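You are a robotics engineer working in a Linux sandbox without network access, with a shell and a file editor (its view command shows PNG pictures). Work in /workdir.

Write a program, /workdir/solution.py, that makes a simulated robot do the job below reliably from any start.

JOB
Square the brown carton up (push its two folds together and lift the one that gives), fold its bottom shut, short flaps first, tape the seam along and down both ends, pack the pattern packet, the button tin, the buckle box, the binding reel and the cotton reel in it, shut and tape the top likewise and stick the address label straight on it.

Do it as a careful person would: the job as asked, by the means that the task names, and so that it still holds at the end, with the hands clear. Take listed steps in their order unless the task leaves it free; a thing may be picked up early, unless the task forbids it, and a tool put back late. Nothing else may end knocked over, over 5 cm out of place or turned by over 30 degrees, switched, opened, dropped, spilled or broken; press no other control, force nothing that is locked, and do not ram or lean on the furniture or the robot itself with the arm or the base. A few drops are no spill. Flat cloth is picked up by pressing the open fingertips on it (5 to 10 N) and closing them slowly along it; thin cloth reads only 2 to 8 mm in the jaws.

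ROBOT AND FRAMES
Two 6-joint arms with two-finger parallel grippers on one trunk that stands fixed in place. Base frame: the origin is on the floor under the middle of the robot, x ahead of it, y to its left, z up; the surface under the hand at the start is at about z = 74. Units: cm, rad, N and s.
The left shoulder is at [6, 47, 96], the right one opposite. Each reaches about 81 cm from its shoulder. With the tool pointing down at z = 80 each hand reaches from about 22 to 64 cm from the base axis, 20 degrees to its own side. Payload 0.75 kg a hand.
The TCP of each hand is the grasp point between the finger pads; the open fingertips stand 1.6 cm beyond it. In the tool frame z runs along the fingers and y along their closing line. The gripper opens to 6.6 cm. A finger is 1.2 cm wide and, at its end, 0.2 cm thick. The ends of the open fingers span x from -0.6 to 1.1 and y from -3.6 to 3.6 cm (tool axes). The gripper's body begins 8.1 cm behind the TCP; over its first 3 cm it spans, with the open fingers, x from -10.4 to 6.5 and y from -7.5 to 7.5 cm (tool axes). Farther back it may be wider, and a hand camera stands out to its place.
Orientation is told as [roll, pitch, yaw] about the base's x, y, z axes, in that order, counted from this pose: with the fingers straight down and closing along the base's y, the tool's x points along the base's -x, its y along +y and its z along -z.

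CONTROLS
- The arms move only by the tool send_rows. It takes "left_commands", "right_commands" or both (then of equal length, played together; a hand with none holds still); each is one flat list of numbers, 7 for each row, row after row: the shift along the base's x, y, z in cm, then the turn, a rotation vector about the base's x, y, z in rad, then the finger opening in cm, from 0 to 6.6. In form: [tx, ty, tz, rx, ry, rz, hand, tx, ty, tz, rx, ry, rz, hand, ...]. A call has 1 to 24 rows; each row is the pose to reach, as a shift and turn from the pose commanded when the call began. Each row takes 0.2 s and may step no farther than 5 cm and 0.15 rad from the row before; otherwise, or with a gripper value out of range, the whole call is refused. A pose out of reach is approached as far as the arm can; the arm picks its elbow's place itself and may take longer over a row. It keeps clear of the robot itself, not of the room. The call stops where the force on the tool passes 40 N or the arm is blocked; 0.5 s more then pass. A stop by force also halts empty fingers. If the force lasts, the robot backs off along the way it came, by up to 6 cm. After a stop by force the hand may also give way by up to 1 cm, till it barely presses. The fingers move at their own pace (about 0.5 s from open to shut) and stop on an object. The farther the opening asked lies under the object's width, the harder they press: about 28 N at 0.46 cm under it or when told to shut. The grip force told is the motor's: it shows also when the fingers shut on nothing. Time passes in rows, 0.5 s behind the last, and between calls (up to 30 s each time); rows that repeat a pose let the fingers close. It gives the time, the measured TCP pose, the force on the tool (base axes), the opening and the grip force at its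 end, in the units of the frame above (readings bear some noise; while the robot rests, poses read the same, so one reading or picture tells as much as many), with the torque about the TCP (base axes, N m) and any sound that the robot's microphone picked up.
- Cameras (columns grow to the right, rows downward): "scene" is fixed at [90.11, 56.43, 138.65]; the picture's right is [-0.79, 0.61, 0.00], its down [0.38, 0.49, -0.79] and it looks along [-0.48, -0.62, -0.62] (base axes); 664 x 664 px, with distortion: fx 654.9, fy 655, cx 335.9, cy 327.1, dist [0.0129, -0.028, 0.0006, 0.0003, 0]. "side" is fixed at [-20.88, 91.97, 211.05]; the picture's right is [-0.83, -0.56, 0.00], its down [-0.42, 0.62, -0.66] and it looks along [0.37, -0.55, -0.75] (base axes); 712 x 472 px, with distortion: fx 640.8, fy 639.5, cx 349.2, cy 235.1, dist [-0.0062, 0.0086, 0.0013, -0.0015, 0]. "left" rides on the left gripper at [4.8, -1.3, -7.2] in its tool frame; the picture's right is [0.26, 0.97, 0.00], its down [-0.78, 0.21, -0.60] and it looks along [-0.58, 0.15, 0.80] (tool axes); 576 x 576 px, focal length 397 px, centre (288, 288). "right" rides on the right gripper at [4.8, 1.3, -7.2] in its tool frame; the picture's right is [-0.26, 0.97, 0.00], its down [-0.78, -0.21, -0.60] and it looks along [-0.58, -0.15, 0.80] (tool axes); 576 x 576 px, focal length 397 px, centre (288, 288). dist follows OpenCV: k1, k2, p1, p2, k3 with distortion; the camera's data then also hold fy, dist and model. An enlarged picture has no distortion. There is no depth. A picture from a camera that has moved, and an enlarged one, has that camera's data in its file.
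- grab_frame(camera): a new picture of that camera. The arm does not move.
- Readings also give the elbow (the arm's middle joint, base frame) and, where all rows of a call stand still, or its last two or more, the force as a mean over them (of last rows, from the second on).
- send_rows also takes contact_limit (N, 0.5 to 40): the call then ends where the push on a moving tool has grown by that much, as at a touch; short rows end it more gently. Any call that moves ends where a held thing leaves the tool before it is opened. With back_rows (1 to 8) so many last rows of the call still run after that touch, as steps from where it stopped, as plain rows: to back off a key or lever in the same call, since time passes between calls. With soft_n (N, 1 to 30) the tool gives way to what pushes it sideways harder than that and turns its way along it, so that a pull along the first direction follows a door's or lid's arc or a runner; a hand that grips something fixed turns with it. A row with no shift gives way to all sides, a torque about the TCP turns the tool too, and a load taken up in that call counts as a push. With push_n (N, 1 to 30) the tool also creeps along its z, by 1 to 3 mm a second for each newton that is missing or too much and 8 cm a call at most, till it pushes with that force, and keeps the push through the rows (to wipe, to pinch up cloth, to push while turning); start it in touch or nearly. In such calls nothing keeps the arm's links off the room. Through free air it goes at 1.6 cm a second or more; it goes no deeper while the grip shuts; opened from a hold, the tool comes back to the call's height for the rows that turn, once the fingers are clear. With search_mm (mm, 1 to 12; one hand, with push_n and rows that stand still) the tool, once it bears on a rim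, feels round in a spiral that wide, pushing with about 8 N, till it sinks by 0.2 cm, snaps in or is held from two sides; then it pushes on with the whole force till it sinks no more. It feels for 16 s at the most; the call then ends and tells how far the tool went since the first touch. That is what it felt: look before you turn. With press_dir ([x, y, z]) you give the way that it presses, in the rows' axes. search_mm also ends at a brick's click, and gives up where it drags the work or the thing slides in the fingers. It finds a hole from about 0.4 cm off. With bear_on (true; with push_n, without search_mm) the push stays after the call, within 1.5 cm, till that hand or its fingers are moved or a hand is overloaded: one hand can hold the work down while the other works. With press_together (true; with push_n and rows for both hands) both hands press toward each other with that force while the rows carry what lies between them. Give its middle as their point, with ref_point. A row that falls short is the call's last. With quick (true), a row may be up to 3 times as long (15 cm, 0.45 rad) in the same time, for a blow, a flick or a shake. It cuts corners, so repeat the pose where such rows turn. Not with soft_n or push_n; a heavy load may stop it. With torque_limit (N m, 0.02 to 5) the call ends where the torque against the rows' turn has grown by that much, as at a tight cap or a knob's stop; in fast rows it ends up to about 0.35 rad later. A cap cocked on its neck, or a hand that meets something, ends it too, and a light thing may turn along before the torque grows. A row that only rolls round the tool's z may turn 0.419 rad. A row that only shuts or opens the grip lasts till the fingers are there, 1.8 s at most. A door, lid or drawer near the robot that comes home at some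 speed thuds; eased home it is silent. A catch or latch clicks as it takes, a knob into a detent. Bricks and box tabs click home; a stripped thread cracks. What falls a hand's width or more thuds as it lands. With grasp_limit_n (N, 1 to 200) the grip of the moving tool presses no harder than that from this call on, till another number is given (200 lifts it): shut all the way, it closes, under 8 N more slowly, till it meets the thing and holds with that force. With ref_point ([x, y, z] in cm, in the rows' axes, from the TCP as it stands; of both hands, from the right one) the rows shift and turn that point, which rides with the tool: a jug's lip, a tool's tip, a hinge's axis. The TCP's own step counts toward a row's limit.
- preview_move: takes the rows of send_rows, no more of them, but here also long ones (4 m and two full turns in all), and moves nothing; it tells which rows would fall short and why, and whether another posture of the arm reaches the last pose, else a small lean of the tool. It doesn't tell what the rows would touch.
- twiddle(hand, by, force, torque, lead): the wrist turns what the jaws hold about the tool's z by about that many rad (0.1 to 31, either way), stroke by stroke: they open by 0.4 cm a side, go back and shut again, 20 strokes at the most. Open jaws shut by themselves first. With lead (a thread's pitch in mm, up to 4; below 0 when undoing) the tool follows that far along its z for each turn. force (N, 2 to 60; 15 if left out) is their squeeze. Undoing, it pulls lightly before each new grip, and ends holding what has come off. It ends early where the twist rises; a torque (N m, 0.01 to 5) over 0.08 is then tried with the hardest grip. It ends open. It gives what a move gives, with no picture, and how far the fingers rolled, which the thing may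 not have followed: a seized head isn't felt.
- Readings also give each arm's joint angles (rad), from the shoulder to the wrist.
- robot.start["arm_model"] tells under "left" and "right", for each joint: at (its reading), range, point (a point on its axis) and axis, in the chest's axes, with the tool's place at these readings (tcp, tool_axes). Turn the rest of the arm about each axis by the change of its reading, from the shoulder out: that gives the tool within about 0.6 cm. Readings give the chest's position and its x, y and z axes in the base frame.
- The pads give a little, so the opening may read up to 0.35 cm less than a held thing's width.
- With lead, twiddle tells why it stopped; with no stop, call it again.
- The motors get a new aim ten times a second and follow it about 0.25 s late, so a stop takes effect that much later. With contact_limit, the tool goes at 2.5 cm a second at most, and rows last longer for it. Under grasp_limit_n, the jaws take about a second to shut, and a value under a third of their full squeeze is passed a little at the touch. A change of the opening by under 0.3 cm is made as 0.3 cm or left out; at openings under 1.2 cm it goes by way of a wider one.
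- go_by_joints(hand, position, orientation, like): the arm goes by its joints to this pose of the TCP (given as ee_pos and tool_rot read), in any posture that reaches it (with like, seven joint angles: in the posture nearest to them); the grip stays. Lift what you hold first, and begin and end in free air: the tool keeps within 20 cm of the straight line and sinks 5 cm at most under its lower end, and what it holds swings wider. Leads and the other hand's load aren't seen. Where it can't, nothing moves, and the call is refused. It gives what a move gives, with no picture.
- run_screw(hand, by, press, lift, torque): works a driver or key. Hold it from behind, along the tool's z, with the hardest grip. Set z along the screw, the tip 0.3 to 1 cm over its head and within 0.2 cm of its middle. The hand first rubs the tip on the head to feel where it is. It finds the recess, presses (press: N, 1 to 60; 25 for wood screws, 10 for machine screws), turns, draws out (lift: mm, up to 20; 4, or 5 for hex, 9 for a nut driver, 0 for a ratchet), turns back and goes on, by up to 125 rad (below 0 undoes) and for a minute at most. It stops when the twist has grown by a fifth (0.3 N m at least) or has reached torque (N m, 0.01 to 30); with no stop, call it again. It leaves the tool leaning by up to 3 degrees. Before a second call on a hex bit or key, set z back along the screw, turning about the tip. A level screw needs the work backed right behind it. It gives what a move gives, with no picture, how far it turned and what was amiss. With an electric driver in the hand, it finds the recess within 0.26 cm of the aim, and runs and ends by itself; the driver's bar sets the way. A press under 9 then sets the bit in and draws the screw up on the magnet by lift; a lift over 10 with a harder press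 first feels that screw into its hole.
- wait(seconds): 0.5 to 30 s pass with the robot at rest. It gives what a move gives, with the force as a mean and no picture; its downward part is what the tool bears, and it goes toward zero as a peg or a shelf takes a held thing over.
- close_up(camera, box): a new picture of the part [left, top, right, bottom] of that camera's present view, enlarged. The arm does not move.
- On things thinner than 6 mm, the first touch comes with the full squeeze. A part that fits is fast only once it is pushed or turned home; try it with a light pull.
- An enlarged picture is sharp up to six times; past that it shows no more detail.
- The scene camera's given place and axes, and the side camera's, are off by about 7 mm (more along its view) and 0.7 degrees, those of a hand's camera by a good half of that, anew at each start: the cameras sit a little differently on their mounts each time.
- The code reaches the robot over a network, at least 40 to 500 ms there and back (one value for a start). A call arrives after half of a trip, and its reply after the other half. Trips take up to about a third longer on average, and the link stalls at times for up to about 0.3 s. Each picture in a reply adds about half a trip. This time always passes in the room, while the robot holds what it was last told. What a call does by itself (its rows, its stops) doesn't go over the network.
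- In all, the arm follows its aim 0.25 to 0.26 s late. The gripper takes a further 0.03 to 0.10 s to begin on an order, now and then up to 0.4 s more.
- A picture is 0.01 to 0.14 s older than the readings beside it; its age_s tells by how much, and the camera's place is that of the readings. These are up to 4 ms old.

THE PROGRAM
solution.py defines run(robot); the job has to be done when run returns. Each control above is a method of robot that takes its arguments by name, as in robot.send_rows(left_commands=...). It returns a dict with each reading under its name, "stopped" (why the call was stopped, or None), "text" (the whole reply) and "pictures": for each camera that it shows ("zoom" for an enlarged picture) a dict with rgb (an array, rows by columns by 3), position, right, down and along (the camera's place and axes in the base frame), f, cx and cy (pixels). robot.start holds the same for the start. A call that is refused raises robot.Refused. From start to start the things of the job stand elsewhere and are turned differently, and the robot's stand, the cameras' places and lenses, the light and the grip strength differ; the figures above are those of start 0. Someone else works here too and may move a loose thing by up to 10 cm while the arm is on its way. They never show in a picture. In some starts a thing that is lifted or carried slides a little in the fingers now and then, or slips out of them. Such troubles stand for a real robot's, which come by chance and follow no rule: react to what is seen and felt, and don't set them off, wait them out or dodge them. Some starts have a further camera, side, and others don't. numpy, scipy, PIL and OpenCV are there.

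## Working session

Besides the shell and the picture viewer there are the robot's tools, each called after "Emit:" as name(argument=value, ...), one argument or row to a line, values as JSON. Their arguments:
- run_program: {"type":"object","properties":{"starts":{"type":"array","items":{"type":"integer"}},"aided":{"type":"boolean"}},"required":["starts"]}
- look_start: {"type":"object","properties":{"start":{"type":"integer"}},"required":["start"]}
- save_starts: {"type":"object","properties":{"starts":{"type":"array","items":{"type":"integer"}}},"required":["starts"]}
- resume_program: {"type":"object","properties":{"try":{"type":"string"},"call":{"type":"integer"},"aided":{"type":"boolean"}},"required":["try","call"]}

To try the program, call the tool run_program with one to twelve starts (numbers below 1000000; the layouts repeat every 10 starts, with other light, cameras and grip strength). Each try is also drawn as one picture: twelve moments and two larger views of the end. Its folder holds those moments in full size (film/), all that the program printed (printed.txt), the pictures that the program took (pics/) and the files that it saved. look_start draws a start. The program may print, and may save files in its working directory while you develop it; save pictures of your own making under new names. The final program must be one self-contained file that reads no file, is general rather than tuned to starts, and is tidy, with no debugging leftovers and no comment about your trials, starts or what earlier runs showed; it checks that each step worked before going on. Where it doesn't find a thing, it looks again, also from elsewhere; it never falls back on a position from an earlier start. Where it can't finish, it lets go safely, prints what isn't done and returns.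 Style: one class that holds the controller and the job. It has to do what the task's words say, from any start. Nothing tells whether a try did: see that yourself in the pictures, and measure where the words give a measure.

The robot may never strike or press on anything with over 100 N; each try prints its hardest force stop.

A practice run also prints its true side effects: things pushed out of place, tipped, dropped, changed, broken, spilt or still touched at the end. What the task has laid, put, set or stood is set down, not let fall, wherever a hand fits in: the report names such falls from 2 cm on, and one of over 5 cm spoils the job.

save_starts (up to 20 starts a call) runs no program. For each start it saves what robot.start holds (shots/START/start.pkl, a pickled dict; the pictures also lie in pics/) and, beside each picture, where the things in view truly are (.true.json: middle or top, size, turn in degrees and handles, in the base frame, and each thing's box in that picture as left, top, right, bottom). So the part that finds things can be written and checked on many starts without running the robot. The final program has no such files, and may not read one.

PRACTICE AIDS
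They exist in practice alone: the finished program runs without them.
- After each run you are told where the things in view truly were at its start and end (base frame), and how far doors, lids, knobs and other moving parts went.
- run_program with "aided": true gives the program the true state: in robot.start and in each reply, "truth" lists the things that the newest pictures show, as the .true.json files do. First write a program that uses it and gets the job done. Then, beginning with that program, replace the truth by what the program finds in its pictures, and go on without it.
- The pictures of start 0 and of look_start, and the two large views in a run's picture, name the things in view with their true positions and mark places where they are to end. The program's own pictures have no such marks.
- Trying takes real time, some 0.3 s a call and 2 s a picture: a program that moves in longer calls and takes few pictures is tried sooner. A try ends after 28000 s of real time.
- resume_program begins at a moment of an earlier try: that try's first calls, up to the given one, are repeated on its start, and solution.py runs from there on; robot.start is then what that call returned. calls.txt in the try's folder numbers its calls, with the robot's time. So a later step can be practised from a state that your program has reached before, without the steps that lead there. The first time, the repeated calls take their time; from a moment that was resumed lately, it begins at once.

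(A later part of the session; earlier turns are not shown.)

```bash
cd /workdir && cat src/50_tape.py src/60_flip.py src/70_pack.py
```

```text
    # ---------------------------------------------------------------- taping

    @staticmethod
    def gun_grasp(tilt):
        return tool_axes(vec(sind(tilt), 0, -cosd(tilt)), vec(0, -1, 0))

    def holding(self, point, G, at=np.zeros(3), force=np.zeros(3), bear=1.0):
        """The right hand's pose that brings a spot of the gun to a point, with the gun's axes G, and its push there."""
        tilt, forth, up = self.grasp
        handle = HANDLE + vec(forth, 0, up)
        return (point + G @ (handle - at), G @ self.gun_grasp(tilt), None,
                wrench(force, G @ (at - handle)) + wrench(UP * 4 * bear, G @ (vec(3, 0, 0) - handle)))

    def held_gun(self, pose, grasp):
        """The gun's middle and axes with the right hand at a pose."""
        G = pose[1] @ self.gun_grasp(grasp[0]).T
        return pose[0] - G @ (HANDLE + vec(grasp[1], 0, grasp[2])), G

    def roller(self, pose):
        centre, G = self.held_gun(pose, self.grasp)
        return centre + G @ ROLLER

    def over_gun(self, x, y, yaw, rise, bear=1.0):
        """The pose for the gun at its resting place or above it, as little askew as the forearm's range allows."""
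        def pose(askew, rise):
            G = turn(UP, yaw + askew) @ turn(vec(0, -1, 0), np.interp(rise, [2, 12], [0, 18]) + 45 - self.grasp[0])
            return self.holding(vec(x, y, TABLE + 3.8 + rise) + turn(UP, yaw) @ HANDLE, G, HANDLE, bear=bear)

        def cost(askew):
            rolls = vec(*(postures("right", *pose(askew, rise)[:2])[0][3] for rise in (0, 12)), now if abs(now) > 2.5 else np.nan)
            return abs(askew - 0.1) + 99 * (np.abs(rolls[:2] - self.offset["right"][3]).max() > 2.93 or np.nanmax(rolls) - np.nanmin(rolls) > 3)

        now = self.planned["right"][3]
        return pose(min(range(-15, 16), key=cost), rise)

    def swing_gun(self, goal):
        """Carry the gun between its resting place and the carton, by way of a high pose well off the carton."""
        roll = (self.planned["right"][3] + postures("right", *goal[:2])[0][3]) / 2
        for pose in (forward("right", vec(0.1 - 0.2 * roll, -0.25, 1.85, roll, 0.9, 0)), goal[:2]):
            self.swing(False, right=pose)

    def sight_gun(self):
        """Look how the gun sits in the right hand."""
        def shape(*grasp):
            return gun_solids(*self.held_gun(self.pose("right"), grasp))

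        views = [self.view(camera, self.pose("right")[0], 20) for camera in ("right", *self.fixed)]
        grasp, against, length = match(views, gun_masks, shape, [self.grasp], [4, 0.7, 0.5], (1.5, 5))
        if self.reply["right_finger_gap"] < 1.2:
            raise RuntimeError("the tape gun has left the hand")
        if against < 0.3 and length > 5:
            self.grasp = grasp
        self.load["right"] = [(GUN_OUTLINE - HANDLE - vec(self.grasp[1], 0, self.grasp[2])) @ self.gun_grasp(self.grasp[0])]

    def take_gun(self):
        def approach(*place):
            self.swing(right=(*self.over_gun(*place, 10)[:2], OPEN))

        for _ in range(4):
            self.grasp = vec(45, 0, 0)
            place = self.close_in(TAPE_GUN, "right", self.gun, approach, self.fixed)
            self.gun = place[:3]
            self.move(2, right=self.over_gun(*self.gun, 2.5, 0))
            self.settle("right")
            if self.still_there(TAPE_GUN, "right", place, self.fixed):
                self.move(1.5, right=self.over_gun(*self.gun, 0, 0))
                self.grip("right", 0)
            self.note(f"gun gap {self.reply['right_finger_gap']} q {self.joints('right')}")
            if 1.7 < self.reply["right_finger_gap"] < 2.8:
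                break
            self.grip("right", OPEN)
            self.move(2, right=self.over_gun(*self.gun, 10, 0))
        else:
            raise RuntimeError("the tape gun's handle is not caught")
        self.follow(1.5, right=[self.over_gun(*self.gun, rise) for rise in (2, 12)])
        self.grasp[0] += 8
        self.sight_gun()

    def return_gun(self):
        self.swing_gun(self.over_gun(*self.gun, 12))
        self.sight_gun()
        self.follow(2, right=[self.over_gun(*self.gun, rise) for rise in (12, 2)])
        self.settle("right")
        self.follow(0.7, right=[self.over_gun(*self.gun, 0), self.over_gun(*self.gun, -0.3, 0)])
        self.note("gun down", vec(*self.gun[:2], 78), 18)
        self.grip("right", OPEN)
        del self.load["right"]
        self.follow(2, right=[self.over_gun(*self.gun, rise, 0) for rise in (2, 12)])

    def roll_tape(self):
        """Roll the tape up the right end, along the seam and down the left end, while the left hand holds the flaps down.

        False if a bare stretch was not heard to take tape."""
        top, way, bare = self.rim + UP * 0.25, self.along, not self.taped
        across, half, miss, heard = np.cross(way, UP), LONG / 2 + CARD, np.zeros(3), []

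        def on(a, z, facing, lean, force=0.0, clear=0.0):
            """The roller at the carton's outline, `a` along and `z` above the top's middle; the handle leans ahead by `lean`."""
            normal = UP * cosd(facing) + way * sind(facing)
            nose = -UP * cosd(lean) - way * sind(lean)
            G = np.column_stack([nose, np.cross(nose, across), -across])
            return self.holding(top + way * a + UP * z + normal * (ROLLER_RADIUS + clear) + miss, G, ROLLER, -normal * force)

        def roll(*stops):
            """Pass the stops, and make up for what the gun gives in the grip as it swings about the handle."""
            self.follow(1.0, right=[on(*stop) for stop in stops])
            heard.extend(re.findall("rip", self.reply.get("heard") or ""))
            _, _, facing, _, force, *_ = stops[-1]
            normal, roller = UP * cosd(facing) + way * sind(facing), self.roller(self.pose("right"))
            off = roller - self.roller(self.aim["right"])
            lag = off @ normal * (force > 0)
            miss[:] += (normal - UP * 0.8 * (facing > 0)) * np.clip(1.2 * lag, -1.4, 1.4) - across * ((roller - top) @ across) / 2
            self.rolled(top, way, miss, off)
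            if np.linalg.norm(off) > 4 or np.abs(miss).max() > 4 or self.reply["right_finger_gap"] < 1.2:
                raise RuntimeError("the tape gun does not follow the carton")
            return lag

        def align():
            """From the left hand, see how far the roller is beside the seam, bare or taped: the gun has turned so far in the jaws."""
            view, roller = self.view("left"), self.roller(self.pose("right"))
            warmth, line = view.red + view.yellow / 2, top + np.outer(np.linspace(3, 8, 12) + max((roller - top) @ way, -half), way)
            seam, depth = max(stripe(view, -np.log(view.light) / 2, line, across, 0.3), stripe(view, warmth, line, across, 4.8), key=lambda s: s[1])
            strip, height = stripe(view, warmth, roller + np.outer(np.linspace(0, 2, 6), UP), across, 4.8)
            self.kept("left", [view], f"seam {seam:.2f} {depth:.2f} strip {strip:.2f} {height:.2f}")
            if min(height, depth) > 0.2:
                self.grasp[0] += np.degrees((strip - seam) / (ROLLER - HANDLE)[0])

        def lay(facing, force, *spots):
            """Press the roller on at one spot and roll it to the others; again and harder, until tape is heard to pay out."""
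            for harder in (0, 2, 4) if bare else (2,):
                stops, heard[:] = [(a, z, facing, lean, force + harder) for a, z, lean in spots], []
                for _ in range(4):
                    if roll(stops[0]) > -0.45:
                        break
                for stop in stops[1:]:
                    roll(stop)
                if heard or not bare or harder == 4:
                    return bool(heard) or not bare
                roll((*stops[-1][:4], 0, 2), (*stops[0][:4], 0, 2))

        self.swing_gun(on(-half, 2, -90, -10, 0, 3))
        self.sight_gun()
        self.move(right=on(-half, 2, -90, -10, 0, 2))
        self.settle("right")
        self.bear("left", 20)
        align()
        roll((-half, 1, -90, -10, 0, 2), (-half, -5.2, -90, -10, 0, 2), (-half, -5.2, -90, -10, 0, 1))
        whole = lay(-90, 6, (-half, -5.2, -10), (-half, -3.7, -10))
        roll((-half, -1, -90, -10, 6))
        roll((-half, 1, -90, -10, 2), (-half, 2.5, -90, -8, 0))
        miss -= way * (miss @ way) * 0.7
        align()
        roll((1.2 - half, 0, 0, 0, 0, 1.3), (1.2 - half, 0, 0, 0, 0, 0.5))
        if not lay(0, 9, (1.2 - half, 0, 0), (-7, 0, 8), (-3, 0, 10)):
            raise RuntimeError("the tape does not take on the seam")
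        align()
        level, self.taped = miss[2], True
        self.move(left=self.shifted("left", UP * 4 + way * 3))
        self.settle("left")
        spot, R = self.rim + across * 6 + way * 4, self.leaning(-across, 32)
        self.follow(left=[(*at_tip(spot + UP * 4 + way * 3, R), OPEN), at_tip(spot + UP * 1.05, R)])
        self.bear("left", 20)
        whole &= lay(0, 9, (-2.5, 0, 12), (3, 0, 30), (half - 2.5, 0, 50))
        for beyond in (2.2, 3.4, 4.6):
            if roll((half + beyond, 0, 0, 55, 8)) < -1.45:
                break
        miss += UP * (level - miss[2]) + way * (beyond - 2.2 - miss @ way / 2)
        roll((half, -2.2, 90, 55, 0, 1))
        whole &= lay(90, 5, (half, -2.2, 55), (half, -3.7, 55), (half, -5.5, 55))
        roll((half, -5.5, 90, 50, 0, 3), (half, -4, 90, 40, 0, 7))
        miss[:] = 0
        roll((half, 5, 90, 30, 0, 7), (half - 6, 11, 90, 25, 0, 2))
        return whole

    def shows_tape(self):
        """Whether tape is seen all along the seam and on both ends."""
        def contrast(view, spot, normal):
            pixels = project(view, spot + np.outer([-5, -1, 1, 5], np.cross(self.along, UP))).astype(int)
            if unit(view.origin - spot) @ normal < 0.2 or (pixels < 0).any() or (pixels >= view.light.shape[::-1]).any():
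                return np.nan
            tints = np.array([image[pixels[:, 1], pixels[:, 0]] for image in (view.red, view.yellow, np.log(view.light))])
            return np.abs(tints[:, 1:3, None] - tints[:, None, ::3]).sum(axis=0).min()

        top, views, ends = self.rim + UP * 0.25, [self.view(camera, self.rim) for camera in self.fixed], {}
        for hand in HANDS:
            out = -self.along * MIRROR[hand]
            edge = top + out * (LONG / 2 + CARD)
            ends[hand] = [(edge - UP * z, out) for z in (1.6, 3.7)]
            look = max(self.outlooks(hand, edge, 20, 34), key=lambda q: unit(carried(self.lens[hand], *forward(hand, q)).origin - edge) @ out)
            self.swing(**{hand: forward(hand, look)})
            views.append(self.view(hand))
            self.park(hand)
        seam = [(top + self.along * a, UP) for a in np.arange(-10, 10.1, 1.25)]
        right, left, seam = (np.fmax.reduce([[contrast(view, *spot) for spot in spots] for view in views]) for spots in (ends["right"], ends["left"], seam))
        self.kept("tape", views, f"{[(10 * s).round(1) for s in (right, seam, left)]}")
        return not ((right < 0.06).any() or (left < 0.12).any() or (seam < 0.13).sum() > 1)

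    def tape(self):
        """Tape the seam and both ends, and go over them again if a stretch stays bare."""
        self.taped = False
        for _ in range(3):
            if self.taped:
                R = turn(UP, 12) @ tool_axes(-self.along * sind(40) - UP * cosd(40), np.cross(self.along, UP))
                self.swing(left=(*at_tip(self.rim + self.along * 6.7 + UP * 4, R), 4.6))
                self.move(1.5, left=at_tip(self.rim + self.along * 6.7 + UP * CARD, R))
            self.take_gun()
            try:
                whole = self.roll_tape()
            except RuntimeError:
                self.note(f"TROUBLE in pass {traceback.format_exc()[-200:]}")
                whole = False
                self.adopt("right")
                self.move(2, right=self.shifted("right", UP * 12))
            if self.taped:
                self.move(left=self.shifted("left", UP * 8))
                self.settle("left")
                self.park("left")
            self.return_gun()
            self.park("right")
            self.sight([90] * 4, hands=HANDS if self.taped else ["right"])
            self.note(f"tape heard {whole}")
            if whole and self.shows_tape():
                return
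        raise RuntimeError("the tape does not cover the seam and both ends")

    # ---------------------------------------------------------------- turning the carton over

    def packing_place(self):
        """A place within the left hand's reach that leaves it room between the carton and the goods."""
        def spare(place):
            left, right = (self.clearance(place + [(x, y) for x in (-WIDE / 2, 0, WIDE / 2)]).min() for y in (LONG / 2, -LONG / 2))
            return min(left - 7, right - 0.5, 0)

        return max((vec(38 - step, -2 - 1.5 * step) for step in range(4)), key=spare)

    def turn_over(self, yaw=90):
        """Clamp two opposite corner edges in the open jaws and roll the carton half a turn about that diagonal."""
        place = self.packing_place()
        centre, along, side = self.rim, self.along, np.cross(self.along, UP)
        corner = along * (LONG / 2 + CARD) + side * (WIDE / 2 + CARD)
        start, end = vec(*centre[:2], TABLE + 10.3), vec(*place, TABLE + 7.6)
        high = vec(40, -4, TABLE + 20)
        swivel = (117 - azimuth(corner), yaw + azimuth(along) - 2 * azimuth(corner))

        def hug(middle, twist, roll, force=0.0, clear=0.0):
            B, hands = turn(UP, twist) @ turn(corner, roll), []
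            for sign, tilt, aside in ((1, 25, -12), (-1, 40, 8)):
                out = turn(UP, aside) @ unit(along + side) * sign
                R = B @ tool_axes(-out * cosd(tilt * cosd(roll)) - UP * sind(tilt * cosd(roll)), np.cross(out, UP) * -sign)
                spot = corner * sign - turn(UP, 2 * aside) @ unit(along + side) * sign * OPEN / 2 + out * clear
                hands.append((*at_tip(middle + B @ spot, R), OPEN, B @ unit(corner) * -sign * force))
            return hands

        left, right = hug(start + UP * 12, 0, 0, 0, 8)
        self.swing(right=right[:3])
        self.rewind("left", *left[:2], 1)
        self.both([hug(start, 0, 0, 0, 6)])
        self.settle(*HANDS)
        self.note("before", centre)
        self.both([hug(start, 0, 0, 0, 0), hug(start, 0, 0, 6), hug(start, 0, 0, 12)], 1.0)
        self.note("hug", centre)
        self.both([hug(start + (high - start) * f + UP * 2 * (f < 0.3), swivel[0] * f, 0, 12) for f in (0, 0.5, 1)], 2.0)
        self.note("up", high)
        self.both([hug(high, swivel[0], roll, 12) for roll in np.arange(7.5, 181, 7.5)])
        self.both([hug(high + (end + UP * 2 - high) * f, np.interp(f, [0, 1], swivel), 180, 12) for f in (0.3, 0.6, 1)], 2.5)
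        self.note("low", end)
        self.both([hug(end - UP * 0.5, swivel[1], 180, 12), hug(end - UP * 0.5, swivel[1], 180, 0), hug(end + UP, swivel[1], 180, 0, 4)], 0.8)
        self.both([hug(end + UP * 12, swivel[1], 180, 0, 4.5)])
        self.note("down", end)
        self.place(vec(*place, TABLE + HIGH + 0.2), yaw, 90, [0] * 4)
        self.park(*HANDS)
        self.sight(hands=HANDS, slack=3)

    # ---------------------------------------------------------------- packing

    def spread(self):
        """Bend both long flaps outward, so that a hand gets in between them."""
        def push(angle, clear=0.0, force=0.0, rise=0.0):
            hands = []
            for hand in HANDS:
                out, own = np.cross(along, UP) * MIRROR[hand], -along * MIRROR[hand]
                R = tool_axes(-UP * cosd(28) - own * sind(28), np.cross(own, UP))
                hands.append(self.on_flap(rim + out * WIDE / 2 + own / 2 + UP * rise, -out, angle, R, 5.3, clear, force=force))
            return hands

        rim, along = self.rim, self.along
        left, right = push(0, 1.8, 0, 5)
        self.swing(left=(left[0] + UP * 2 + along * 4, left[1], 0), right=(right[0] + UP * 2 - along * 4, right[1], 0))
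        self.both([(left, right), push(0, 1.8)])
        self.both([push(a, 0, np.interp(a, [0, 15, 90], [0, 5, 10])) for a in (0, 10, 20, 30, 38, 45)], 1.2)
        self.both([push(35), push(20), push(5, 1), push(5, 1, 0, 6)], 2)
        self.move(**{h: self.shifted(h, UP * 4 - along * MIRROR[h] * 10) for h in HANDS})
        self.place(rim, azimuth(along), self.shear, [-SPLAY, 0] * 2)
        self.note("spread", rim)

    def put_in(self, name):
        """Take one of the goods from above and set it down at its place in the carton; False if it doesn't get there."""
        def putting():
            """The thing's place in the carton, the fingertips' place from there, and the tool's axes."""
            R = tool_axes(-UP * cosd(good.lean) - self.along * sind(good.lean), np.cross(self.along, UP))
            return (vec(*self.rim[:2], TABLE + 2 * CARD + good.level) + self.along * good.place,
                    self.along * good.grip + UP * max(1.5, good.size[2] - 0.8) + R[:, 2] * 0.7, R)

        def taking(x, y, yaw, support=BOARD, free=np.full(GRID.shape[:2], 9.0)):
            """Of the ways to grip the thing, the one that is easy to reach and keeps the hand clear.

            The hand leans out for a thing far off, and away from the carton for one close to that."""
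            def option(T, aside):
                tips, R = vec(x, y, support) + T @ hold, T @ R_put
                lean = np.clip(2.8 * (stretch("left", *at_tip(tips, R)) - 56), 0, 15)
                p, R = at_tip(tips, turn(np.cross(UP, self.along), aside) @ turn(np.cross(tips - SHOULDER["left"], UP), lean) @ R)
                q, between = postures("left", p, R)[0], mapped(free, p + np.outer((-1, 1), R @ vec(0, 3.6, 0))).min()
                close = sum(cost for margin, cost in ((4, 2), (2.5, 5), (1.5, 12)) if self.headroom("left", p, R, margin, 0))
                awkward = np.abs(q - easy).sum() + 3 * max(stretch("left", p, R) - 55, 0) + 20 * max(0.45 - q[4], 0.2 - room(q), 0)
                return close + awkward + 5 * max(1.8 - between, 0) + aside * (0.6 + lean), p, R

            yaws = np.arange(0, 360, 15) if good.mark else (yaw, yaw + 180)
            options = [option(turn(UP, a - azimuth(self.along)), aside) for a in yaws for aside in (0, 5, 10)]
            return min(options, key=lambda option: option[0])[1:]

        def approach(x, y, yaw):
            R = taking(x, y, yaw)[1]
            self.swing(left=(vec(x, y, sought.height) - R @ vec(-2, 0, 11), R, OPEN))

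        def held():
            return -0.7 < self.reply["left_finger_gap"] - good.size[1] < 0.3

        good = GOODS[name]
        sought = Sought(name, *map(colour_masks, good.colours), good_shape(good), BOARD + good.size[2], [0] if good.mark else range(0, 180, 10))
        self.sight(hands=["right"])
        spot, hold, R_put = putting()
        easy = postures("left", *at_tip(spot + hold, R_put))[0]
        around, reach = (np.mean(self.picked, axis=0), 27) if self.picked else (vec(48, 38, TABLE), 35)
        place = self.close_in(sought, "left", self.find(sought, "left", around, reach), approach)
        view = self.view("left")
        others = overhead(view, np.any([colour_masks(colour)(view)[0] for colour in ("pale", "yellow", "green", "blue")], axis=0), BOARD + 2.2) > 0.5
        free = distances(others & (np.linalg.norm(GRID - place[:2], axis=2) > good.size[0] / 2 + 0.8)) * STEP
        p, R = taken = taking(*place[:3], BOARD if place[3] > BOARD - 0.5 else TABLE, free)
        self.note(f"fingers free {mapped(free, p + np.outer((-1, 1), R @ vec(0, 3.6, 0)))}")
        if self.swing(left=(p + UP * 8, R)) and self.move(2.5, left=(p + UP * 3, R)) and np.linalg.norm(self.lag("left")) < 1.6:
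            self.settle("left", within=0.15)
            if self.still_there(sought, "left", place) and self.move(1.0, left=(p, R)) and self.lag("left")[2] > -0.7:
                self.grip("left", 0)
        if held():
            self.picked.append(vec(*place[:2], TABLE))
        self.note(f"{name} gap {self.reply['left_finger_gap']} {self.reply['left_finger_force']}", p, 14, ["left"])
        rise = UP * (HIGH + FLAP + 2 - good.level)
        p, R = at_tip(spot + hold, R_put)
        self.load["left"] = [(block(spot + UP * good.size[2] / 2, turn(UP, azimuth(self.along)), good.size) - p) @ R]
        over = held() and self.move(2, left=(taken[0] + UP * 8, taken[1])) and self.swing(left=(p + rise, R))
        if over and self.follow(1.5, left=[(p + UP * 6, R), (p + UP * 3, R)]):
            self.settle("left")
            self.move(0.7, left=(p - UP * 0.1, R))
        self.note(f"put gap {self.reply['left_finger_gap']}", spot + UP * 10, 18, ["left"])
        down = over and held() and np.linalg.norm(self.pose("left")[0] - p) < 1.5
        if over and not down and self.move(2, left=(p + rise, R)) and held():
            self.swing(left=(taken[0] + UP * 8, taken[1]))
            self.move(1.0, left=taken)
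        self.grip("left", min(good.size[1] + 1.4, OPEN) if down else OPEN)
        del self.load["left"]
        self.move(2, left=self.shifted("left", rise if down else UP * 6))
        return down

    def pack(self):
        self.spread()
        for name in GOODS:
            for _ in range(8):
                self.park(*HANDS)
                if self.put_in(name):
                    break
            else:
                raise RuntimeError(f"the {name} does not get into the carton")
        self.park(*HANDS)

    def shut_top(self):
        self.sight([-SPLAY, 0] * 2, hands=HANDS)
        for _ in range(3):
            self.fold_shorts()
            self.park(*HANDS)
            self.sight([-SPLAY, 66] * 2, hands=HANDS)
            if self.flaps[1::2].min() > 35:
                break
        else:
            raise RuntimeError("the short flaps do not stay folded")
        self.anchor("right")
        self.draw_round(vec(39, -5, 0), 146)
        self.sight([-SPLAY, 66] * 2, hands=["left"])
        self.fold_long(SPLAY)
```

```bash
cd /workdir && cat src/90_dev.py | head -220; cat lg.sh; cat exp.py
```

```text
# ======== development aids
import pickle, glob, copy, os, time, traceback
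DRY=False; SHOTS=True
np.set_printoptions(precision=1,suppress=True,linewidth=250)
_log=open('log.txt','w'); DEV=SimpleNamespace(s=None,n=0,truth={},fits=0,t0=time.time(),pics={},last={})
def log(*a):
    _log.write(' '.join(f'{x:.2f}' if isinstance(x,float) else str(x) for x in a)+'\n'); _log.flush()
class Spy:
    def __init__(s,robot): s.robot=robot; s.start=robot.start; s.Refused=robot.Refused; DEV.truth={t['name']:t for t in robot.start.get('truth',[])}
    def __getattr__(s,name):
        def call(**k):
            DEV.n+=1; r=getattr(s.robot,name)(**k)
            if name not in('grab_frame','close_up'): DEV.truth={}
            DEV.truth.update({t['name']:t for t in r.get('truth',[])})
            for t in r.get('truth',[]):
                if 'centre' in t and DEV.s and (t['name']=='brown carton' or not t['name'].startswith('brown')):
                    c=vec(*t['centre']); was,n=DEV.last.get(t['name'],(c,0)); DEV.last[t['name']]=(c,DEV.n)
                    near=min(np.linalg.norm(vec(*r.get(h+'_ee_pos',DEV.s.reply[h+'_ee_pos']))-c) for h in HANDS)
                    if np.linalg.norm(c-was)>1 and DEV.n-n<=1 and near>(19 if 'carton' in t['name'] else 11 if 'gun' in t['name'] else 5.5) or np.linalg.norm(c-was)>0.7 and any(w in t['name'] for w in('board','feeder','card','leaf')): log(f"  MOVED #{DEV.n}",t['name'],was,c,f'near{near:.0f}')
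            odd=[k[:60]+':'+str(v)[:50] for k,v in r.items() if ('reach' in k or 'heard' in k or 'clear' in k or 'short' in k) and v and 'chest' not in k and 'rip' not in str(v)]
            if r.get('stopped') or odd: log(f'  !! #{DEV.n}',where(),(r['stopped'] or '')[:90],*odd)
            return r
        return call
def where():
    import sys; f=sys._getframe(2)
    while f.f_code.co_name in('call','send','drive','follow','move','swing','settle','grip','both','land','bear','rewind','park'): f=f.f_back
    return f'{f.f_code.co_name}:{f.f_lineno}'
def _short(n): return n.replace('brown carton','').replace(' flap','').replace('bottom','B').replace('top','T').replace(' ','')
def angles():
    T={_short(n):t for n,t in DEV.truth.items() if n.startswith('brown')}; out=''
    for n in ('rightwall','leftwall','backwall'):
        if n in T: out+=f"th={T[n]['now'] if n!='backwall' else 180-T[n]['now']:.0f}"; break
    for e in 'BT':
        L=[f"{n[0]}{T[n+e]['now']:.0f}" for n in ('front','back','left','right') if n+e in T and abs(T[n+e]['now'])>=1.5]
        if L: out+=' '+e+'['+' '.join(L)+']'
    b=box_truth()
    if b: out+=f' C{b[0]} y{azimuth(b[1])%180:.0f}'+(f' TILT{np.degrees(np.arccos(abs(b[2][2]))):.0f}' if 0.05<abs(b[2][2])<0.9986 else '')
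    return out
def shot(s,P,half=24,cam='scene'):
    lens=s.lens[cam]; r=min(half*lens.f/np.linalg.norm(P-lens.origin),min(lens.size)/2-1); m=np.clip(project(lens,P),r,vec(*lens.size)-r)
    s.robot.close_up(camera=cam,box=[int(b) for b in (*(m-r),*(m+r))])
def note(s,tag,P=None,half=24,hands=HANDS):
    if DRY: return
    if P is None: return log(f'#{DEV.n}',tag)
    if SHOTS: shot(s,vec(P[0],P[1],max(P[2],82)),half)
    o=f"#{DEV.n} {tag}"
    for h in hands: o+=f" {h[0]}e{s.pose(h)[0]-s.aim[h][0]}F{np.round(s.reply[h+'_wrist_force']).astype(int)}"
    log(o,angles())
Packer.note=note
def rolled(s,top,way,miss,off):
    if DRY: miss[:]=0; off[:]=0; return
    if SHOTS>1: shot(s,top,22)
    r=s.roller(s.pose('right'))-top; log(f"#{DEV.n} roller",vec(r@way,r@np.cross(way,UP),r[2]),'miss',vec(miss@way,miss@np.cross(way,UP),miss[2]),'F',np.round(s.reply['right_wrist_force']).astype(int),str(s.reply.get('heard',''))[:60],true_roller(s))
def true_roller(s):
    if 'red tape gun' not in DEV.truth or not box_truth():
        if 'truth' not in s.reply: return ''
        shot(s,s.rim+UP*6,30)
    g,b=DEV.truth.get('red tape gun'),box_truth()
    if not g or not b: return ''
    c=vec(*g['centre']); G=s.held_gun(s.pose('right'),s.grasp)[1]; d=unit(vec(*g['handles'][0])-c); e=G@unit(vec(-9.33,-1.73,0))
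    T=rotation(np.cross(e,d))@G; w=b[1]*np.sign(b[1]@s.along); r=c+T@ROLLER-b[0]-UP*(HIGH/2+0.25)
    return f"TRUE{vec(r@w,r@np.cross(w,UP),r[2])} swing{np.degrees(np.cross(e,d))@G} lean{np.degrees(np.arctan2(-T[:,0]@w,-T[2,0])):.0f} cant{np.degrees(T[2,2]):.0f},{np.degrees(T[:,2]@w):.0f}"
Packer.rolled=rolled
def box_truth():
    """centre, a (toward the carton's left wall), t (toward its top), theta"""
    for n in ('left','right','back'):
        w=DEV.truth.get('brown carton %s wall'%n)
        if not w: continue
        c=vec(*w['centre']); k=unit(vec(*w['axis'])); d=unit(vec(*w['pivot'])-c); th=w['now']
        if n=='left': t=-k; d=turn(t,-1.3)@d; a=turn(t,th-180)@d; return c-a*11.18,a,t,th
        if n=='right': t=-k; d=turn(t,-1.3)@-d; a=turn(t,th-180)@d; return c+a*11.18,a,t,th
        t=-k; th=180-th; a=turn(t,-0.9)@-d; return c-turn(t,180-th)@a*7.68,a,t,th
_seen=Packer.seen
def seen(s,camera,picture):
    v=_seen(s,camera,picture); v.camera=camera; v.rgb=picture['rgb']; v.call=DEV.n
    if 'dist' in picture:
        K=[np.array([[v.f,0,v.centre[0]],[0,fy,v.centre[1]],[0,0,1]]) for fy in (picture['fy'],v.f)]; v.rgb=cv2.undistort(v.rgb,K[0],vec(*picture['dist']),None,K[1])
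    return v
Packer.seen=seen
def overlay(views,solids,masks=None):
    ims=[]
    for v in views:
        im=v.rgb.copy()
        for so in solids: cv2.polylines(im,[cv2.convexHull((np.clip(project(v,so),-1e4,1e4)*8-4).round().astype(np.int32))],True,(255,0,255),1,cv2.LINE_AA,3)
        ims.append(cv2.resize(im,None,fx=480/len(im),fy=480/len(im),interpolation=cv2.INTER_AREA))
    cv2.imwrite(f'fit_{DEV.n:04d}.jpg',np.hstack(ims)[...,::-1])
def keep(tag,views,**more):
    with open('views.pkl','ab') as f: pickle.dump(dict(n=DEV.n,tag=tag,truth=DEV.truth,views=[{k:(cv2.imencode('.jpg',x,[1,96])[1] if k=='rgb' else x) for k,x in vars(v).items() if k not in('light','red','yellow','samples')}|{'hidden':np.packbits(np.isnan(v.light))} for v in views],white=dict(DEV.s.white),**more),f)
def kept(s,tag,views,text=''):
    if not DRY: keep(tag,views,rim=s.rim,along=s.along,pose={h:s.pose(h) for h in HANDS}); log(f'#{DEV.n}',tag,text)
Packer.kept=kept
_match=match
def match(views,masks,shape,guesses,spread,margin):
    x,against,length=_match(views,masks,shape,guesses,spread,margin); err=''
    overlay(views,shape(*x)); keep(shape.__name__,views,x=x,guesses=guesses,spread=spread,margin=margin,rim=DEV.s.rim)
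    b=box_truth()
    if masks is card_masks and b:
        c,a,t,th=b; c0=np.mean(shape(*x)[::3],axis=(0,1)); th=180-th if t[2]<-0.7 else th
        err=f'err{vec(*(c0-c),(x[2]-azimuth(a)+90)%180-90,(x[3] if len(x)>3 else 2)-th)} '+angles()
    if masks is not card_masks:
        c=np.mean(shape(*x)[0],axis=0); t=min((t for t in DEV.truth.values() if 'centre' in t and not t['name'].startswith('brown') and ('gun' in t['name'])==(masks is gun_masks)),key=lambda t:np.linalg.norm(c-t['centre']),default=None)
        if t and masks is gun_masks:
            c,G=(vec(*x[:2],x[3]),turn(UP,x[2])) if len(x)==4 else DEV.s.held_gun(DEV.s.pose('right'),x); err=f"gun err{(c-t['centre'])@G} tilt {np.degrees(np.arccos(np.clip(G[2,2],-1,1))):.0f}/{t['tilt']} yaw {t['yaw']}"
        elif t: err=f"{t['name']} err{c-t['centre']} yaw {t['yaw']}"
    log(f'#{DEV.n} fit',x,f'v{len(views)} {against:.2f} L{length:.0f}',err); return x,against,length
def save(s,name):
    pickle.dump({k:v for k,v in s.__dict__.items() if k not in('robot','reply')},open(f'state_{DEV.n:04d}.pkl','wb')); log(f'== #{DEV.n} {name} t{s.reply["time"]:.0f} real{time.time()-DEV.t0:.0f}')
def fresh(robot):
    DEV.s=Packer(Spy(robot)); return DEV.s
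def resumed(robot,run,call):
    s=DEV.s=Packer.__new__(Packer); s.__dict__.update(pickle.load(open(f'/workdir/runs/{run}/state_{call:04d}.pkl','rb'))); s.robot=Spy(robot); s.reply=robot.start; DEV.n=call
    if DRY: robot.take(s); s.reply=robot.r
    return s
def play(s,first=0,last=None):
    for name,step in s.steps()[first:last]:
        if not DRY: save(s,name)
        try: step()
        except Exception as why: log('TROUBLE',name,repr(why)[:200],[f'{f.name}:{f.lineno}' for f in traceback.extract_tb(why.__traceback__)][1:]); return False
    if not DRY: save(s,'end')
    return True
def onto(view, pixels, height):
    """Where the rays through pixels meet a level plane."""
    rays = np.insert((np.asarray(pixels, float) - view.centre) / view.f, 2, 1, axis=-1) @ view.axes.T
    return view.origin + rays * (height - view.origin[2]) / rays[..., 2:]


#!/bin/bash
# logs of the newest run; optional start number
n=$(ls runs | tail -1 | cut -d_ -f1); for d in runs/${n}_start${1:-*}; do echo "# $d"; sed 's/array//g; s/  */ /g; s/\[ /[/g; s/ \]/]/g; s/\. / /g; s/\.\]/]/g; s/-0 /0 /g' $d/log.txt; done
def run(robot):
    s=fresh(robot); play(s)
```

```bash
cd /workdir && ls runs/071_start187/ | head -30; ls runs/071_start187/pics | tail -50 | grep png; cat t66.py; tail -40 runs/071_start187/calls.txt | cut -c1-200
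```

```text
calls.txt
film
film.png
fit_0045.jpg
fit_0052.jpg
fit_0055.jpg
fit_0071.jpg
fit_0082.jpg
fit_0087.jpg
fit_0100.jpg
fit_0104.jpg
fit_0109.jpg
fit_0122.jpg
fit_0127.jpg
fit_0135.jpg
fit_0152.jpg
fit_0156.jpg
fit_0160.jpg
fit_0166.jpg
fit_0171.jpg
fit_0211.jpg
fit_0221.jpg
fit_0251.jpg
fit_0260.jpg
fit_0264.jpg
fit_0269.jpg
fit_0283.jpg
fit_0287.jpg
fit_0292.jpg
fit_0306.jpg
531_zoom.png
535_zoom.png
541_zoom.png
542_zoom.png
543_zoom.png
544_zoom.png
546_left.png
549_right.png
551_zoom.png
552_zoom.png
554_right.png
559_right.png
560_zoom.png
561_zoom.png
565_zoom.png
568_right.png
569_zoom.png
571_zoom.png
575_zoom.png
582_zoom.png
583_zoom.png
594_zoom.png
596_left.png
598_zoom.png
599_zoom.png
from vp import *
import re,sys,os; sys.path.insert(0,'/tmp'); import oldsol as o
from solution import vec,GRID,BOARD
def fixed_views(run,n,st):
    d=f'runs/{run}'; calls=[l.split() for l in open(d+'/calls.txt') if l[0].isdigit()]; shots=[int(c[0]) for c in calls if c[3] in('close_up','grab_frame')]
    files=sorted((f for f in glob.glob(d+'/pics/*.png') if '/000_' not in f),key=lambda f:int(os.path.basename(f).split('_')[0])); V=[]
    for k in range(n-len(st['fixed'])+1,n+1):
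        f=files[shots.index(k)]; j=json.load(open(f[:-3]+'json')); cam=st['fixed'][len(V)]
        v=N(origin=vec(*j['position']),axes=np.transpose([j['right'],j['down'],j['along']]),f=j['f'],centre=vec(j['cx'],j['cy']),rgb=np.array(Image.open(f).convert('RGB')))
        v.light,v.red,v.yellow,_=m.tones(v.rgb,st['white'][cam]); V.append(m.moved(v,st['mount'][cam]))
    return V
if __name__=='__main__':
  for d in sorted(glob.glob('runs/06[789]_*')+glob.glob('runs/070_*')):
    run=d[5:]; L=open(d+'/log.txt').read(); g=re.search(r'#(\d+) search cotton reel \[([^\]]*)\] ([-.\d]+)',L)
    if not g: continue
    st=pickle.load(open(sorted(glob.glob(d+'/state_*'))[-1],'rb')); V=fixed_views(run,int(g[1]),st); good=m.GOODS['cotton reel']
    S=int(run.split('start')[1])%10; T=[t for f in glob.glob(f'shots/{S}/pics/*.true.json') for t in json.load(open(f))['things'] if t['name']=='cotton reel'][0]
    region=np.linalg.norm(GRID-(48,38),axis=2)<35; out=''
    for mk in (o.colour_masks('white'),m.colour_masks('white on red')):
        p,sh=m.search(V,m.Sought('r',mk,None,m.good_shape(good),BOARD+5,[0]),region); out+=f"  {np.linalg.norm(p[:2]-T['centre'][:2]):.1f}/{sh:.2f}"
    print(run[:3],run[-3:],len(V),out,end=' |')
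505 924.6 s send_rows
506 925.0 s grab_frame
507 925.6 s close_up
508 926.2 s close_up
509 928.4 s send_rows
510 930.3 s send_rows
511 931.6 s send_rows
512 932.1 s close_up
513 934.4 s send_rows
514 936.3 s send_rows
515 936.8 s grab_frame
516 937.5 s close_up
517 938.1 s close_up
518 943.0 s send_rows
519 944.1 s send_rows
520 947.0 s send_rows
521 947.4 s close_up
522 949.9 s send_rows
523 951.8 s send_rows
524 954.0 s send_rows
525 956.7 s go_by_joints
526 959.4 s go_by_joints
527 960.5 s send_rows
528 960.9 s close_up
529 961.5 s close_up
530 966.7 s send_rows
531 969.8 s send_rows
532 972.4 s send_rows
533 974.9 s send_rows
534 977.5 s send_rows
535 981.4 s send_rows
536 984.0 s send_rows
537 986.6 s send_rows
538 989.1 s send_rows
539 989.5 s close_up
540 992.1 s send_rows
541 992.6 s grab_frame
542 996.9 s send_rows
543 997.3 s close_up
544 998.0 s close_up
```

```bash
cd /workdir && for s in 181 182 183 184 185 186 187 188 189 190 176; do ./lg.sh $s | sed -n '1p;/stick the label/,$p' | grep -vE "search|MOVED" | cut -c1-170; done
```

```text
# runs/071_start181
== #497 stick the label on t716 real1751
#506 fit [51.1 -50.5 -0.7 82.5] v3 0.03 L47 address label err[-0.2 0.2 0.1] yaw -91.0
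#510 shut re[0.2 0 0.4]F[-10 1 9] th=89 B[b90] T[b90] C[40.3 -5.4 79.2] y153
#513 lifted white 0.00
#515 fit [40 -5.2 153 89.5 90 90 89.7 90] v2 0.05 L76 err[-0.3 0.2 0 0.3 0.3] th=89 T[b90 r90] C[40.4 -5.4 79.2] y153
#518 laid re[-0.2 0.1 0]F[-1 -4 5] th=89 B[b90 l90] T[f90 b90 l90 r90] C[40.3 -5.4 79.2] y153
#526 fit [39.9 -5.3 153.5 89.6 90 90 90.5 90] v2 0.10 L68 
#536 dabbed le[-0.2 -0.3 -0.2]F[0 0 -4] th=89 B[b90 l90] T[f90 b90 l90 r90] C[40.2 -5.4 79.2] y153
#541 fit [38.6 -8.2 -26.4 84.6] v3 0.01 L59 address label err[-0.3 0.2 0.1] yaw -116.0
== #541 end t780 real1881
# runs/071_start182
== #513 stick the label on t792 real1907
#522 fit [42.9 -39.5 -5.5 82.6] v3 0.02 L62 address label err[0.5 0.5 0.2] yaw -95.0
 !! #523 take_label:1623 right hand out of reach, approached as far as the arm can:row 4 (row 4: the arm would meet the robot's body;
#526 shut re[-0.2 0 0.6]F[-8 -1 6] th=89 B[b90] T[f90 b90 l90 r90] C[39.7 -6 79.2] y148
#529 lifted white 0.00
#531 fit [39.8 -5.5 148.7 87.3 90 90 90 90] v2 0.03 L54 err[0.1 0.5 0 0.5 -1.5] th=89 B[b90] T[f90 b90 r90] C[39.7 -6 79.2] y148
#535 laid re[-0.1 0.2 0.2]F[-1 -2 2] th=89 B[f90 b90 l90] T[f90 b90 l90 r90] C[39.7 -6.1 79.2] y148
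#543 fit [36.2 -4.1 143.5 88.2 90 90 89.4 90] v2 0.05 L59 
#553 dabbed le[-0.1 -0.3 -0.1]F[0 0 -4] th=89 B[f90 b90 l90] T[f90 b90 l90 r90] C[36.1 -4.5 79.2] y143
#558 fit [34.3 -6.5 -36.1 84.5] v3 0.00 L70 address label err[0.1 0.3 0] yaw -127.0
== #558 end t863 real2045
# runs/071_start183
== #539 stick the label on t779 real1911
#548 fit [47.2 -46 -0.3 82.5] v3 0.02 L69 address label err[-0.3 -0.2 0.1] yaw -90.0
#553 shut re[0.1 0.1 0.2]F[-7 1 4] th=89 B[r90] T[b90 r90] C[40 -5.9 79.2] y150
#556 lifted white 0.00
#558 fit [40 -6 149.6 88.1 90 90.6 90 90] v2 0.02 L89 err[0 -0.1 0 -0.5 -0.8] th=89 B[r90] T[b90 r90] C[40 -5.9 79.2] y150
#561 laid re[0 0 0]F[-2 -4 4] th=89 B[b90 l90] T[f90 b90 l90 r90] C[40 -5.9 79.2] y150
#569 fit [36.4 -4.5 144.5 89 90 90 90 90] v2 0.05 L69 
#579 dabbed le[-0.1 -0.3 0]F[0 0 -6] th=89 B[b90 l90] T[f90 b90 l90 r90] C[36.8 -5.4 79.2] y145
#584 fit [34.9 -8.3 -35.5 84.5] v3 0.01 L79 address label err[0.1 -0.3 -0] yaw -125.0
== #584 end t845 real2048
# runs/071_start184
== #493 stick the label on t808 real1934
#504 fit [48 -47.1 -3.5 82.8] v3 0.04 L42 address label err[-0.9 -0.2 0.4] yaw -93.0
#509 shut re[0.2 -0.2 0.3]F[-10 0 9] th=89 B[b90] T[b90] C[39.7 -5.6 79.2] y151
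#512 lifted white 0.00
#514 fit [39.2 -5.8 149.6 88.7 90 90 90 90] v2 0.01 L63 err[-0.5 -0.3 0 -1 -0.2] th=89 B[b90] T[b90 r90] C[39.7 -5.5 79.2] y151
#518 laid re[0.1 0.1 -0]F[-2 -5 4] th=89 B[b90 l90] T[f90 b90 l90 r90] C[39.6 -5.7 79.2] y151
#526 fit [39.2 -5.9 149.6 88.5 90 90 90 90] v2 0.05 L56 
#536 dabbed le[0.1 -0.2 -0.1]F[1 0 -5] th=89 B[b90 l90] T[f90 b90 l90 r90] C[39.7 -5.9 79.2] y151
#541 fit [37.7 -8.7 -30.4 84.5] v3 0.02 L56 address label err[-0.5 -0.4 0] yaw -119.0
== #541 end t884 real2077
# runs/071_start185
== #516 stick the label on t764 real1869
#525 fit [51 -39.8 -1 82.6] v3 0.02 L49 address label err[-0.3 -0.1 0.2] yaw -91.0
#530 shut re[0 0 0.4]F[-5 1 5] th=89 B[b90] T[f90 b90 r90] C[39.9 -5.8 79.2] y150
#533 lifted white 0.00
#535 fit [39.7 -5.9 149 89.9 90 90.3 103.9 90] v2 0.01 L47 err[-0.2 -0.1 0 -0.9 1.1] th=89 B[b90] T[f90 b90 r90] C[39.9 -5.8 79.2] y150
#538 laid re[-0.1 0.1 0.3]F[-1 -1 3] th=89 B[b90 l90] T[f90 b90 l90 r90] C[39.9 -5.7 79.2] y151
#546 fit [36.1 -4.4 143.9 88.7 90 90 98 90] v2 0.08 L40 
#556 dabbed le[-0.1 -0.1 -0.1]F[1 0 -4] th=89 B[b90 l90] T[f90 b90 l90 r90] C[36.5 -5.2 79.2] y145
#561 fit [34.3 -7.9 -36.5 84.5] v3 0.01 L66 address label err[-0.1 -0.2 -0] yaw -126.0
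== #561 end t831 real2004
# runs/071_start186
== #510 stick the label on t772 real2015
#519 fit [54.3 -40.5 4.1 82.8] v3 0.03 L47 address label err[-0.5 0.9 0.4] yaw -86.0
#523 shut re[0.1 0 0.4]F[-9 -2 8] th=89 B[b90] T[f90 b90 r90] C[40.4 -6 79.2] y149
#526 lifted white 0.00
#528 fit [39.7 -5.6 149.4 86.9 90 90 90 90] v2 0.02 L74 err[-0.7 0.4 0 0.6 -1.8] th=89 B[b90] T[f90 b90 r90] C[40.4 -6 79.2] y149
#531 laid re[-0.1 0.1 0.3]F[-2 -6 8] th=89 B[b90 l90] T[f90 b90 l90 r90] C[40.4 -5.9 79.2] y149
#539 fit [35.9 -4.4 138.7 88.3 90 90 90.1 90] v2 0.07 L61 
#549 dabbed le[0.1 -0.3 -0.1]F[1 1 -5] th=89 B[b90 l90] T[f90 b90 l90 r90] C[36.7 -4.9 79.2] y138
#554 fit [34.1 -7.1 -41 84.7] v3 0.01 L67 address label err[-0.7 0.5 0.2] yaw -132.0
== #554 end t841 real2153
# runs/071_start187
== #497 stick the label on t913 real2095
#508 fit [46.5 -48.3 -0.9 82.5] v3 0.03 L49 address label err[-0.3 -0.2 0.1] yaw -90.0
#512 shut re[0 0.1 0.4]F[-9 2 10] th=89 B[b90] T[b90] C[39.7 -5.8 79.2] y150
#515 lifted white 0.00
#517 fit [39.5 -5.8 149.6 90 90 91.2 99.1 90] v2 0.02 L77 err[-0.2 0.1 0 -0.9 1.3] th=89 B[b90] T[b90 r90] C[39.7 -5.9 79.2] y150
#521 laid re[-0.1 0.1 0]F[-1 -6 3] th=89 B[b90 l90] T[f90 b90 l90 r90] C[39.7 -5.7 79.2] y150
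#529 fit [39.5 -5.8 149.4 90.1 90 90.6 99 90] v2 0.02 L78 
#539 dabbed le[0 -0.1 -0]F[1 0 -5] th=89 B[b90 l90] T[f90 b90 l90 r90] C[40.1 -6.7 79.2] y150
#544 fit [32.9 -16.1 -29.9 84.4] v3 0.04 L20 binding reel err[-8 -8.8 4.2] yaw 6.0
== #544 end t997 real2276
# runs/071_start188
== #492 stick the label on t783 real1862
#503 fit [46.7 -39.5 0.5 82.7] v3 0.02 L69 address label err[-0.3 0 0.3] yaw -89.0
#507 shut re[0 -0.1 0.4]F[-5 0 5] th=89 B[b90] T[f90 b90 r90] C[39.8 -5.4 79.2] y150
#510 lifted white 0.00
#512 fit [39.8 -5.6 149.6 88.8 90 90 90 90] v2 0.03 L40 err[0 -0.2 0 -0.3 0] th=89 B[b90] T[f90 b90 r90] C[39.8 -5.4 79.2] y150
#515 laid re[-0.1 0 -0]F[-1 -3 3] th=89 B[f90 b90 l90] T[f90 b90 l90 r90] C[39.8 -5.5 79.2] y150
#523 fit [39.6 -5.6 149.9 88.7 90 90 90.2 90] v2 0.08 L42 
#533 dabbed le[-0.3 -0.3 -0.1]F[0 0 -4] th=89 B[f90 b90 l90] T[f90 b90 l90 r90] C[39.8 -5.9 79.2] y151
#538 fit [38.1 -8.7 -30.2 84.6] v3 0.01 L54 address label err[-0.2 -0.2 0.1] yaw -120.0
== #538 end t856 real2004
# runs/071_start189
== #497 stick the label on t841 real2115
#506 fit [45.5 -55.1 -1.2 82.5] v3 0.04 L62 address label err[-0.5 0.2 0.1] yaw -91.0
#510 shut re[0.1 0 0.6]F[-8 2 11] th=89 C[40.5 -5.4 79.2] y152
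#513 lifted white 0.00
#515 fit [39.9 -5.3 151.5 88.1 90 90 90.1 90] v2 0.01 L81 
#518 laid re[-0.1 -0.1 -0.1]F[0 -4 3] th=89 B[b90 l90] T[f90 b90 l90 r90] C[40.5 -5.5 79.2] y152
#526 fit [35.9 -3.5 144.4 88.2 90 90 90 90] v2 0.05 L73 
#536 dabbed le[-0.2 0 -0.1]F[0 1 -5] th=89 B[b90 l90] T[f90 b90 l90 r90] C[36.5 -4 79.2] y144
#541 fit [34.1 -6.1 -35.2 84.6] v3 0.01 L76 address label err[-0.5 0.1 0.1] yaw -125.0
== #541 end t916 real2261
# runs/071_start190
== #494 stick the label on t866 real2177
#505 fit [49 -53.3 -3.9 82.5] v3 0.04 L39 address label err[0.1 -0.1 0.1] yaw -94.0
#509 shut re[0 0.1 0.2]F[-7 2 6] th=89 B[r90] T[b90] C[39.8 -6.1 79.2] y148
#512 lifted white 0.00
#514 fit [39.1 -6.2 148.5 88.2 90 90 90.2 90] v2 0.03 L56 err[-0.7 -0.2 0 0.9 -0.4] th=89 C[39.9 -6 79.2] y148
#517 laid re[-0.2 -0.1 -0.2]F[0 -5 2] th=89 B[b90 l90] T[f90 b90 l90 r90] C[39.9 -6 79.2] y149
#525 fit [35.4 -4.7 142.3 88.2 90 90 90.4 90] v2 0.07 L44 
#535 dabbed le[0 -0.1 -0.1]F[1 1 -4] th=89 B[f90 b90 l90] T[f90 b90 l90 r90] C[36.5 -5.5 79.2] y143
#540 fit [33.2 -7.8 -36.9 85.2] v3 0.07 L42 address label err[-0.5 -0.2 0.7] yaw -128.0
== #540 end t946 real2332
# runs/071_start176
== #494 stick the label on t924 real2248
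#503 fit [54.4 -40.7 3.8 82.8] v3 0.04 L50 address label err[-0.4 0.7 0.4] yaw -86.0
#508 shut re[0.3 0 0.3]F[-10 -2 10] th=89 B[b90] T[f90 b90 r90] C[39.7 -6.2 79.2] y146
#511 lifted white 0.00
#513 fit [39.4 -5.8 146.9 86.8 90 90 90 90] v2 0.01 L70 err[-0.2 0.4 0 0.5 -1.9] th=89 B[b90] T[f90 b90 r90] C[39.7 -6.2 79.2] y146
#516 laid re[0 0.1 0.2]F[-2 -4 5] th=89 B[b90 l90] T[f90 b90 l90 r90] C[39.8 -6.3 79.2] y147
#524 fit [35.9 -4.5 141.1 87.1 90 90 90 90] v2 0.06 L57 
#534 dabbed le[0 -0.3 -0.3]F[0 1 -5] th=89 B[b90 l90] T[f90 b90 l90 r90] C[36.5 -6.1 79.2] y141
#539 fit [34.6 -7.7 -36 84.5] v3 0.01 L60 address label err[-0.2 0.3 0] yaw -126.0
== #539 end t1007 real2409
```

```bash
cd /workdir && ls runs/071_start187/pics/*.png | tail -14; cat mont.py
```

```text
runs/071_start187/pics/559_right.png
runs/071_start187/pics/560_zoom.png
runs/071_start187/pics/561_zoom.png
runs/071_start187/pics/565_zoom.png
runs/071_start187/pics/568_right.png
runs/071_start187/pics/569_zoom.png
runs/071_start187/pics/571_zoom.png
runs/071_start187/pics/575_zoom.png
runs/071_start187/pics/582_zoom.png
runs/071_start187/pics/583_zoom.png
runs/071_start187/pics/594_zoom.png
runs/071_start187/pics/596_left.png
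runs/071_start187/pics/598_zoom.png
runs/071_start187/pics/599_zoom.png
import sys
from PIL import Image, ImageDraw
# usage: mont.py out cols size files...
out,cols,size=sys.argv[1],int(sys.argv[2]),int(sys.argv[3]); fs=sys.argv[4:]
rows=(len(fs)+cols-1)//cols
im=Image.new('RGB',(cols*size,rows*size))
for k,f in enumerate(fs):
    a=Image.open(f).convert('RGB'); s=size/max(a.size); a=a.resize((int(a.size[0]*s),int(a.size[1]*s)),Image.LANCZOS)
    ImageDraw.Draw(a).text((3,3),f.split('/')[-1][:-4],fill=(255,255,0))
    im.paste(a,((k%cols)*size,(k//cols)*size))
im.save(out)
```

```bash
cd /workdir && P=runs/071_start187/pics; python3 mont.py v/m.png 3 560 $P/565_zoom.png $P/568_right.png $P/575_zoom.png $P/582_zoom.png $P/596_left.png $P/598_zoom.png
```

```text
(no output)
```

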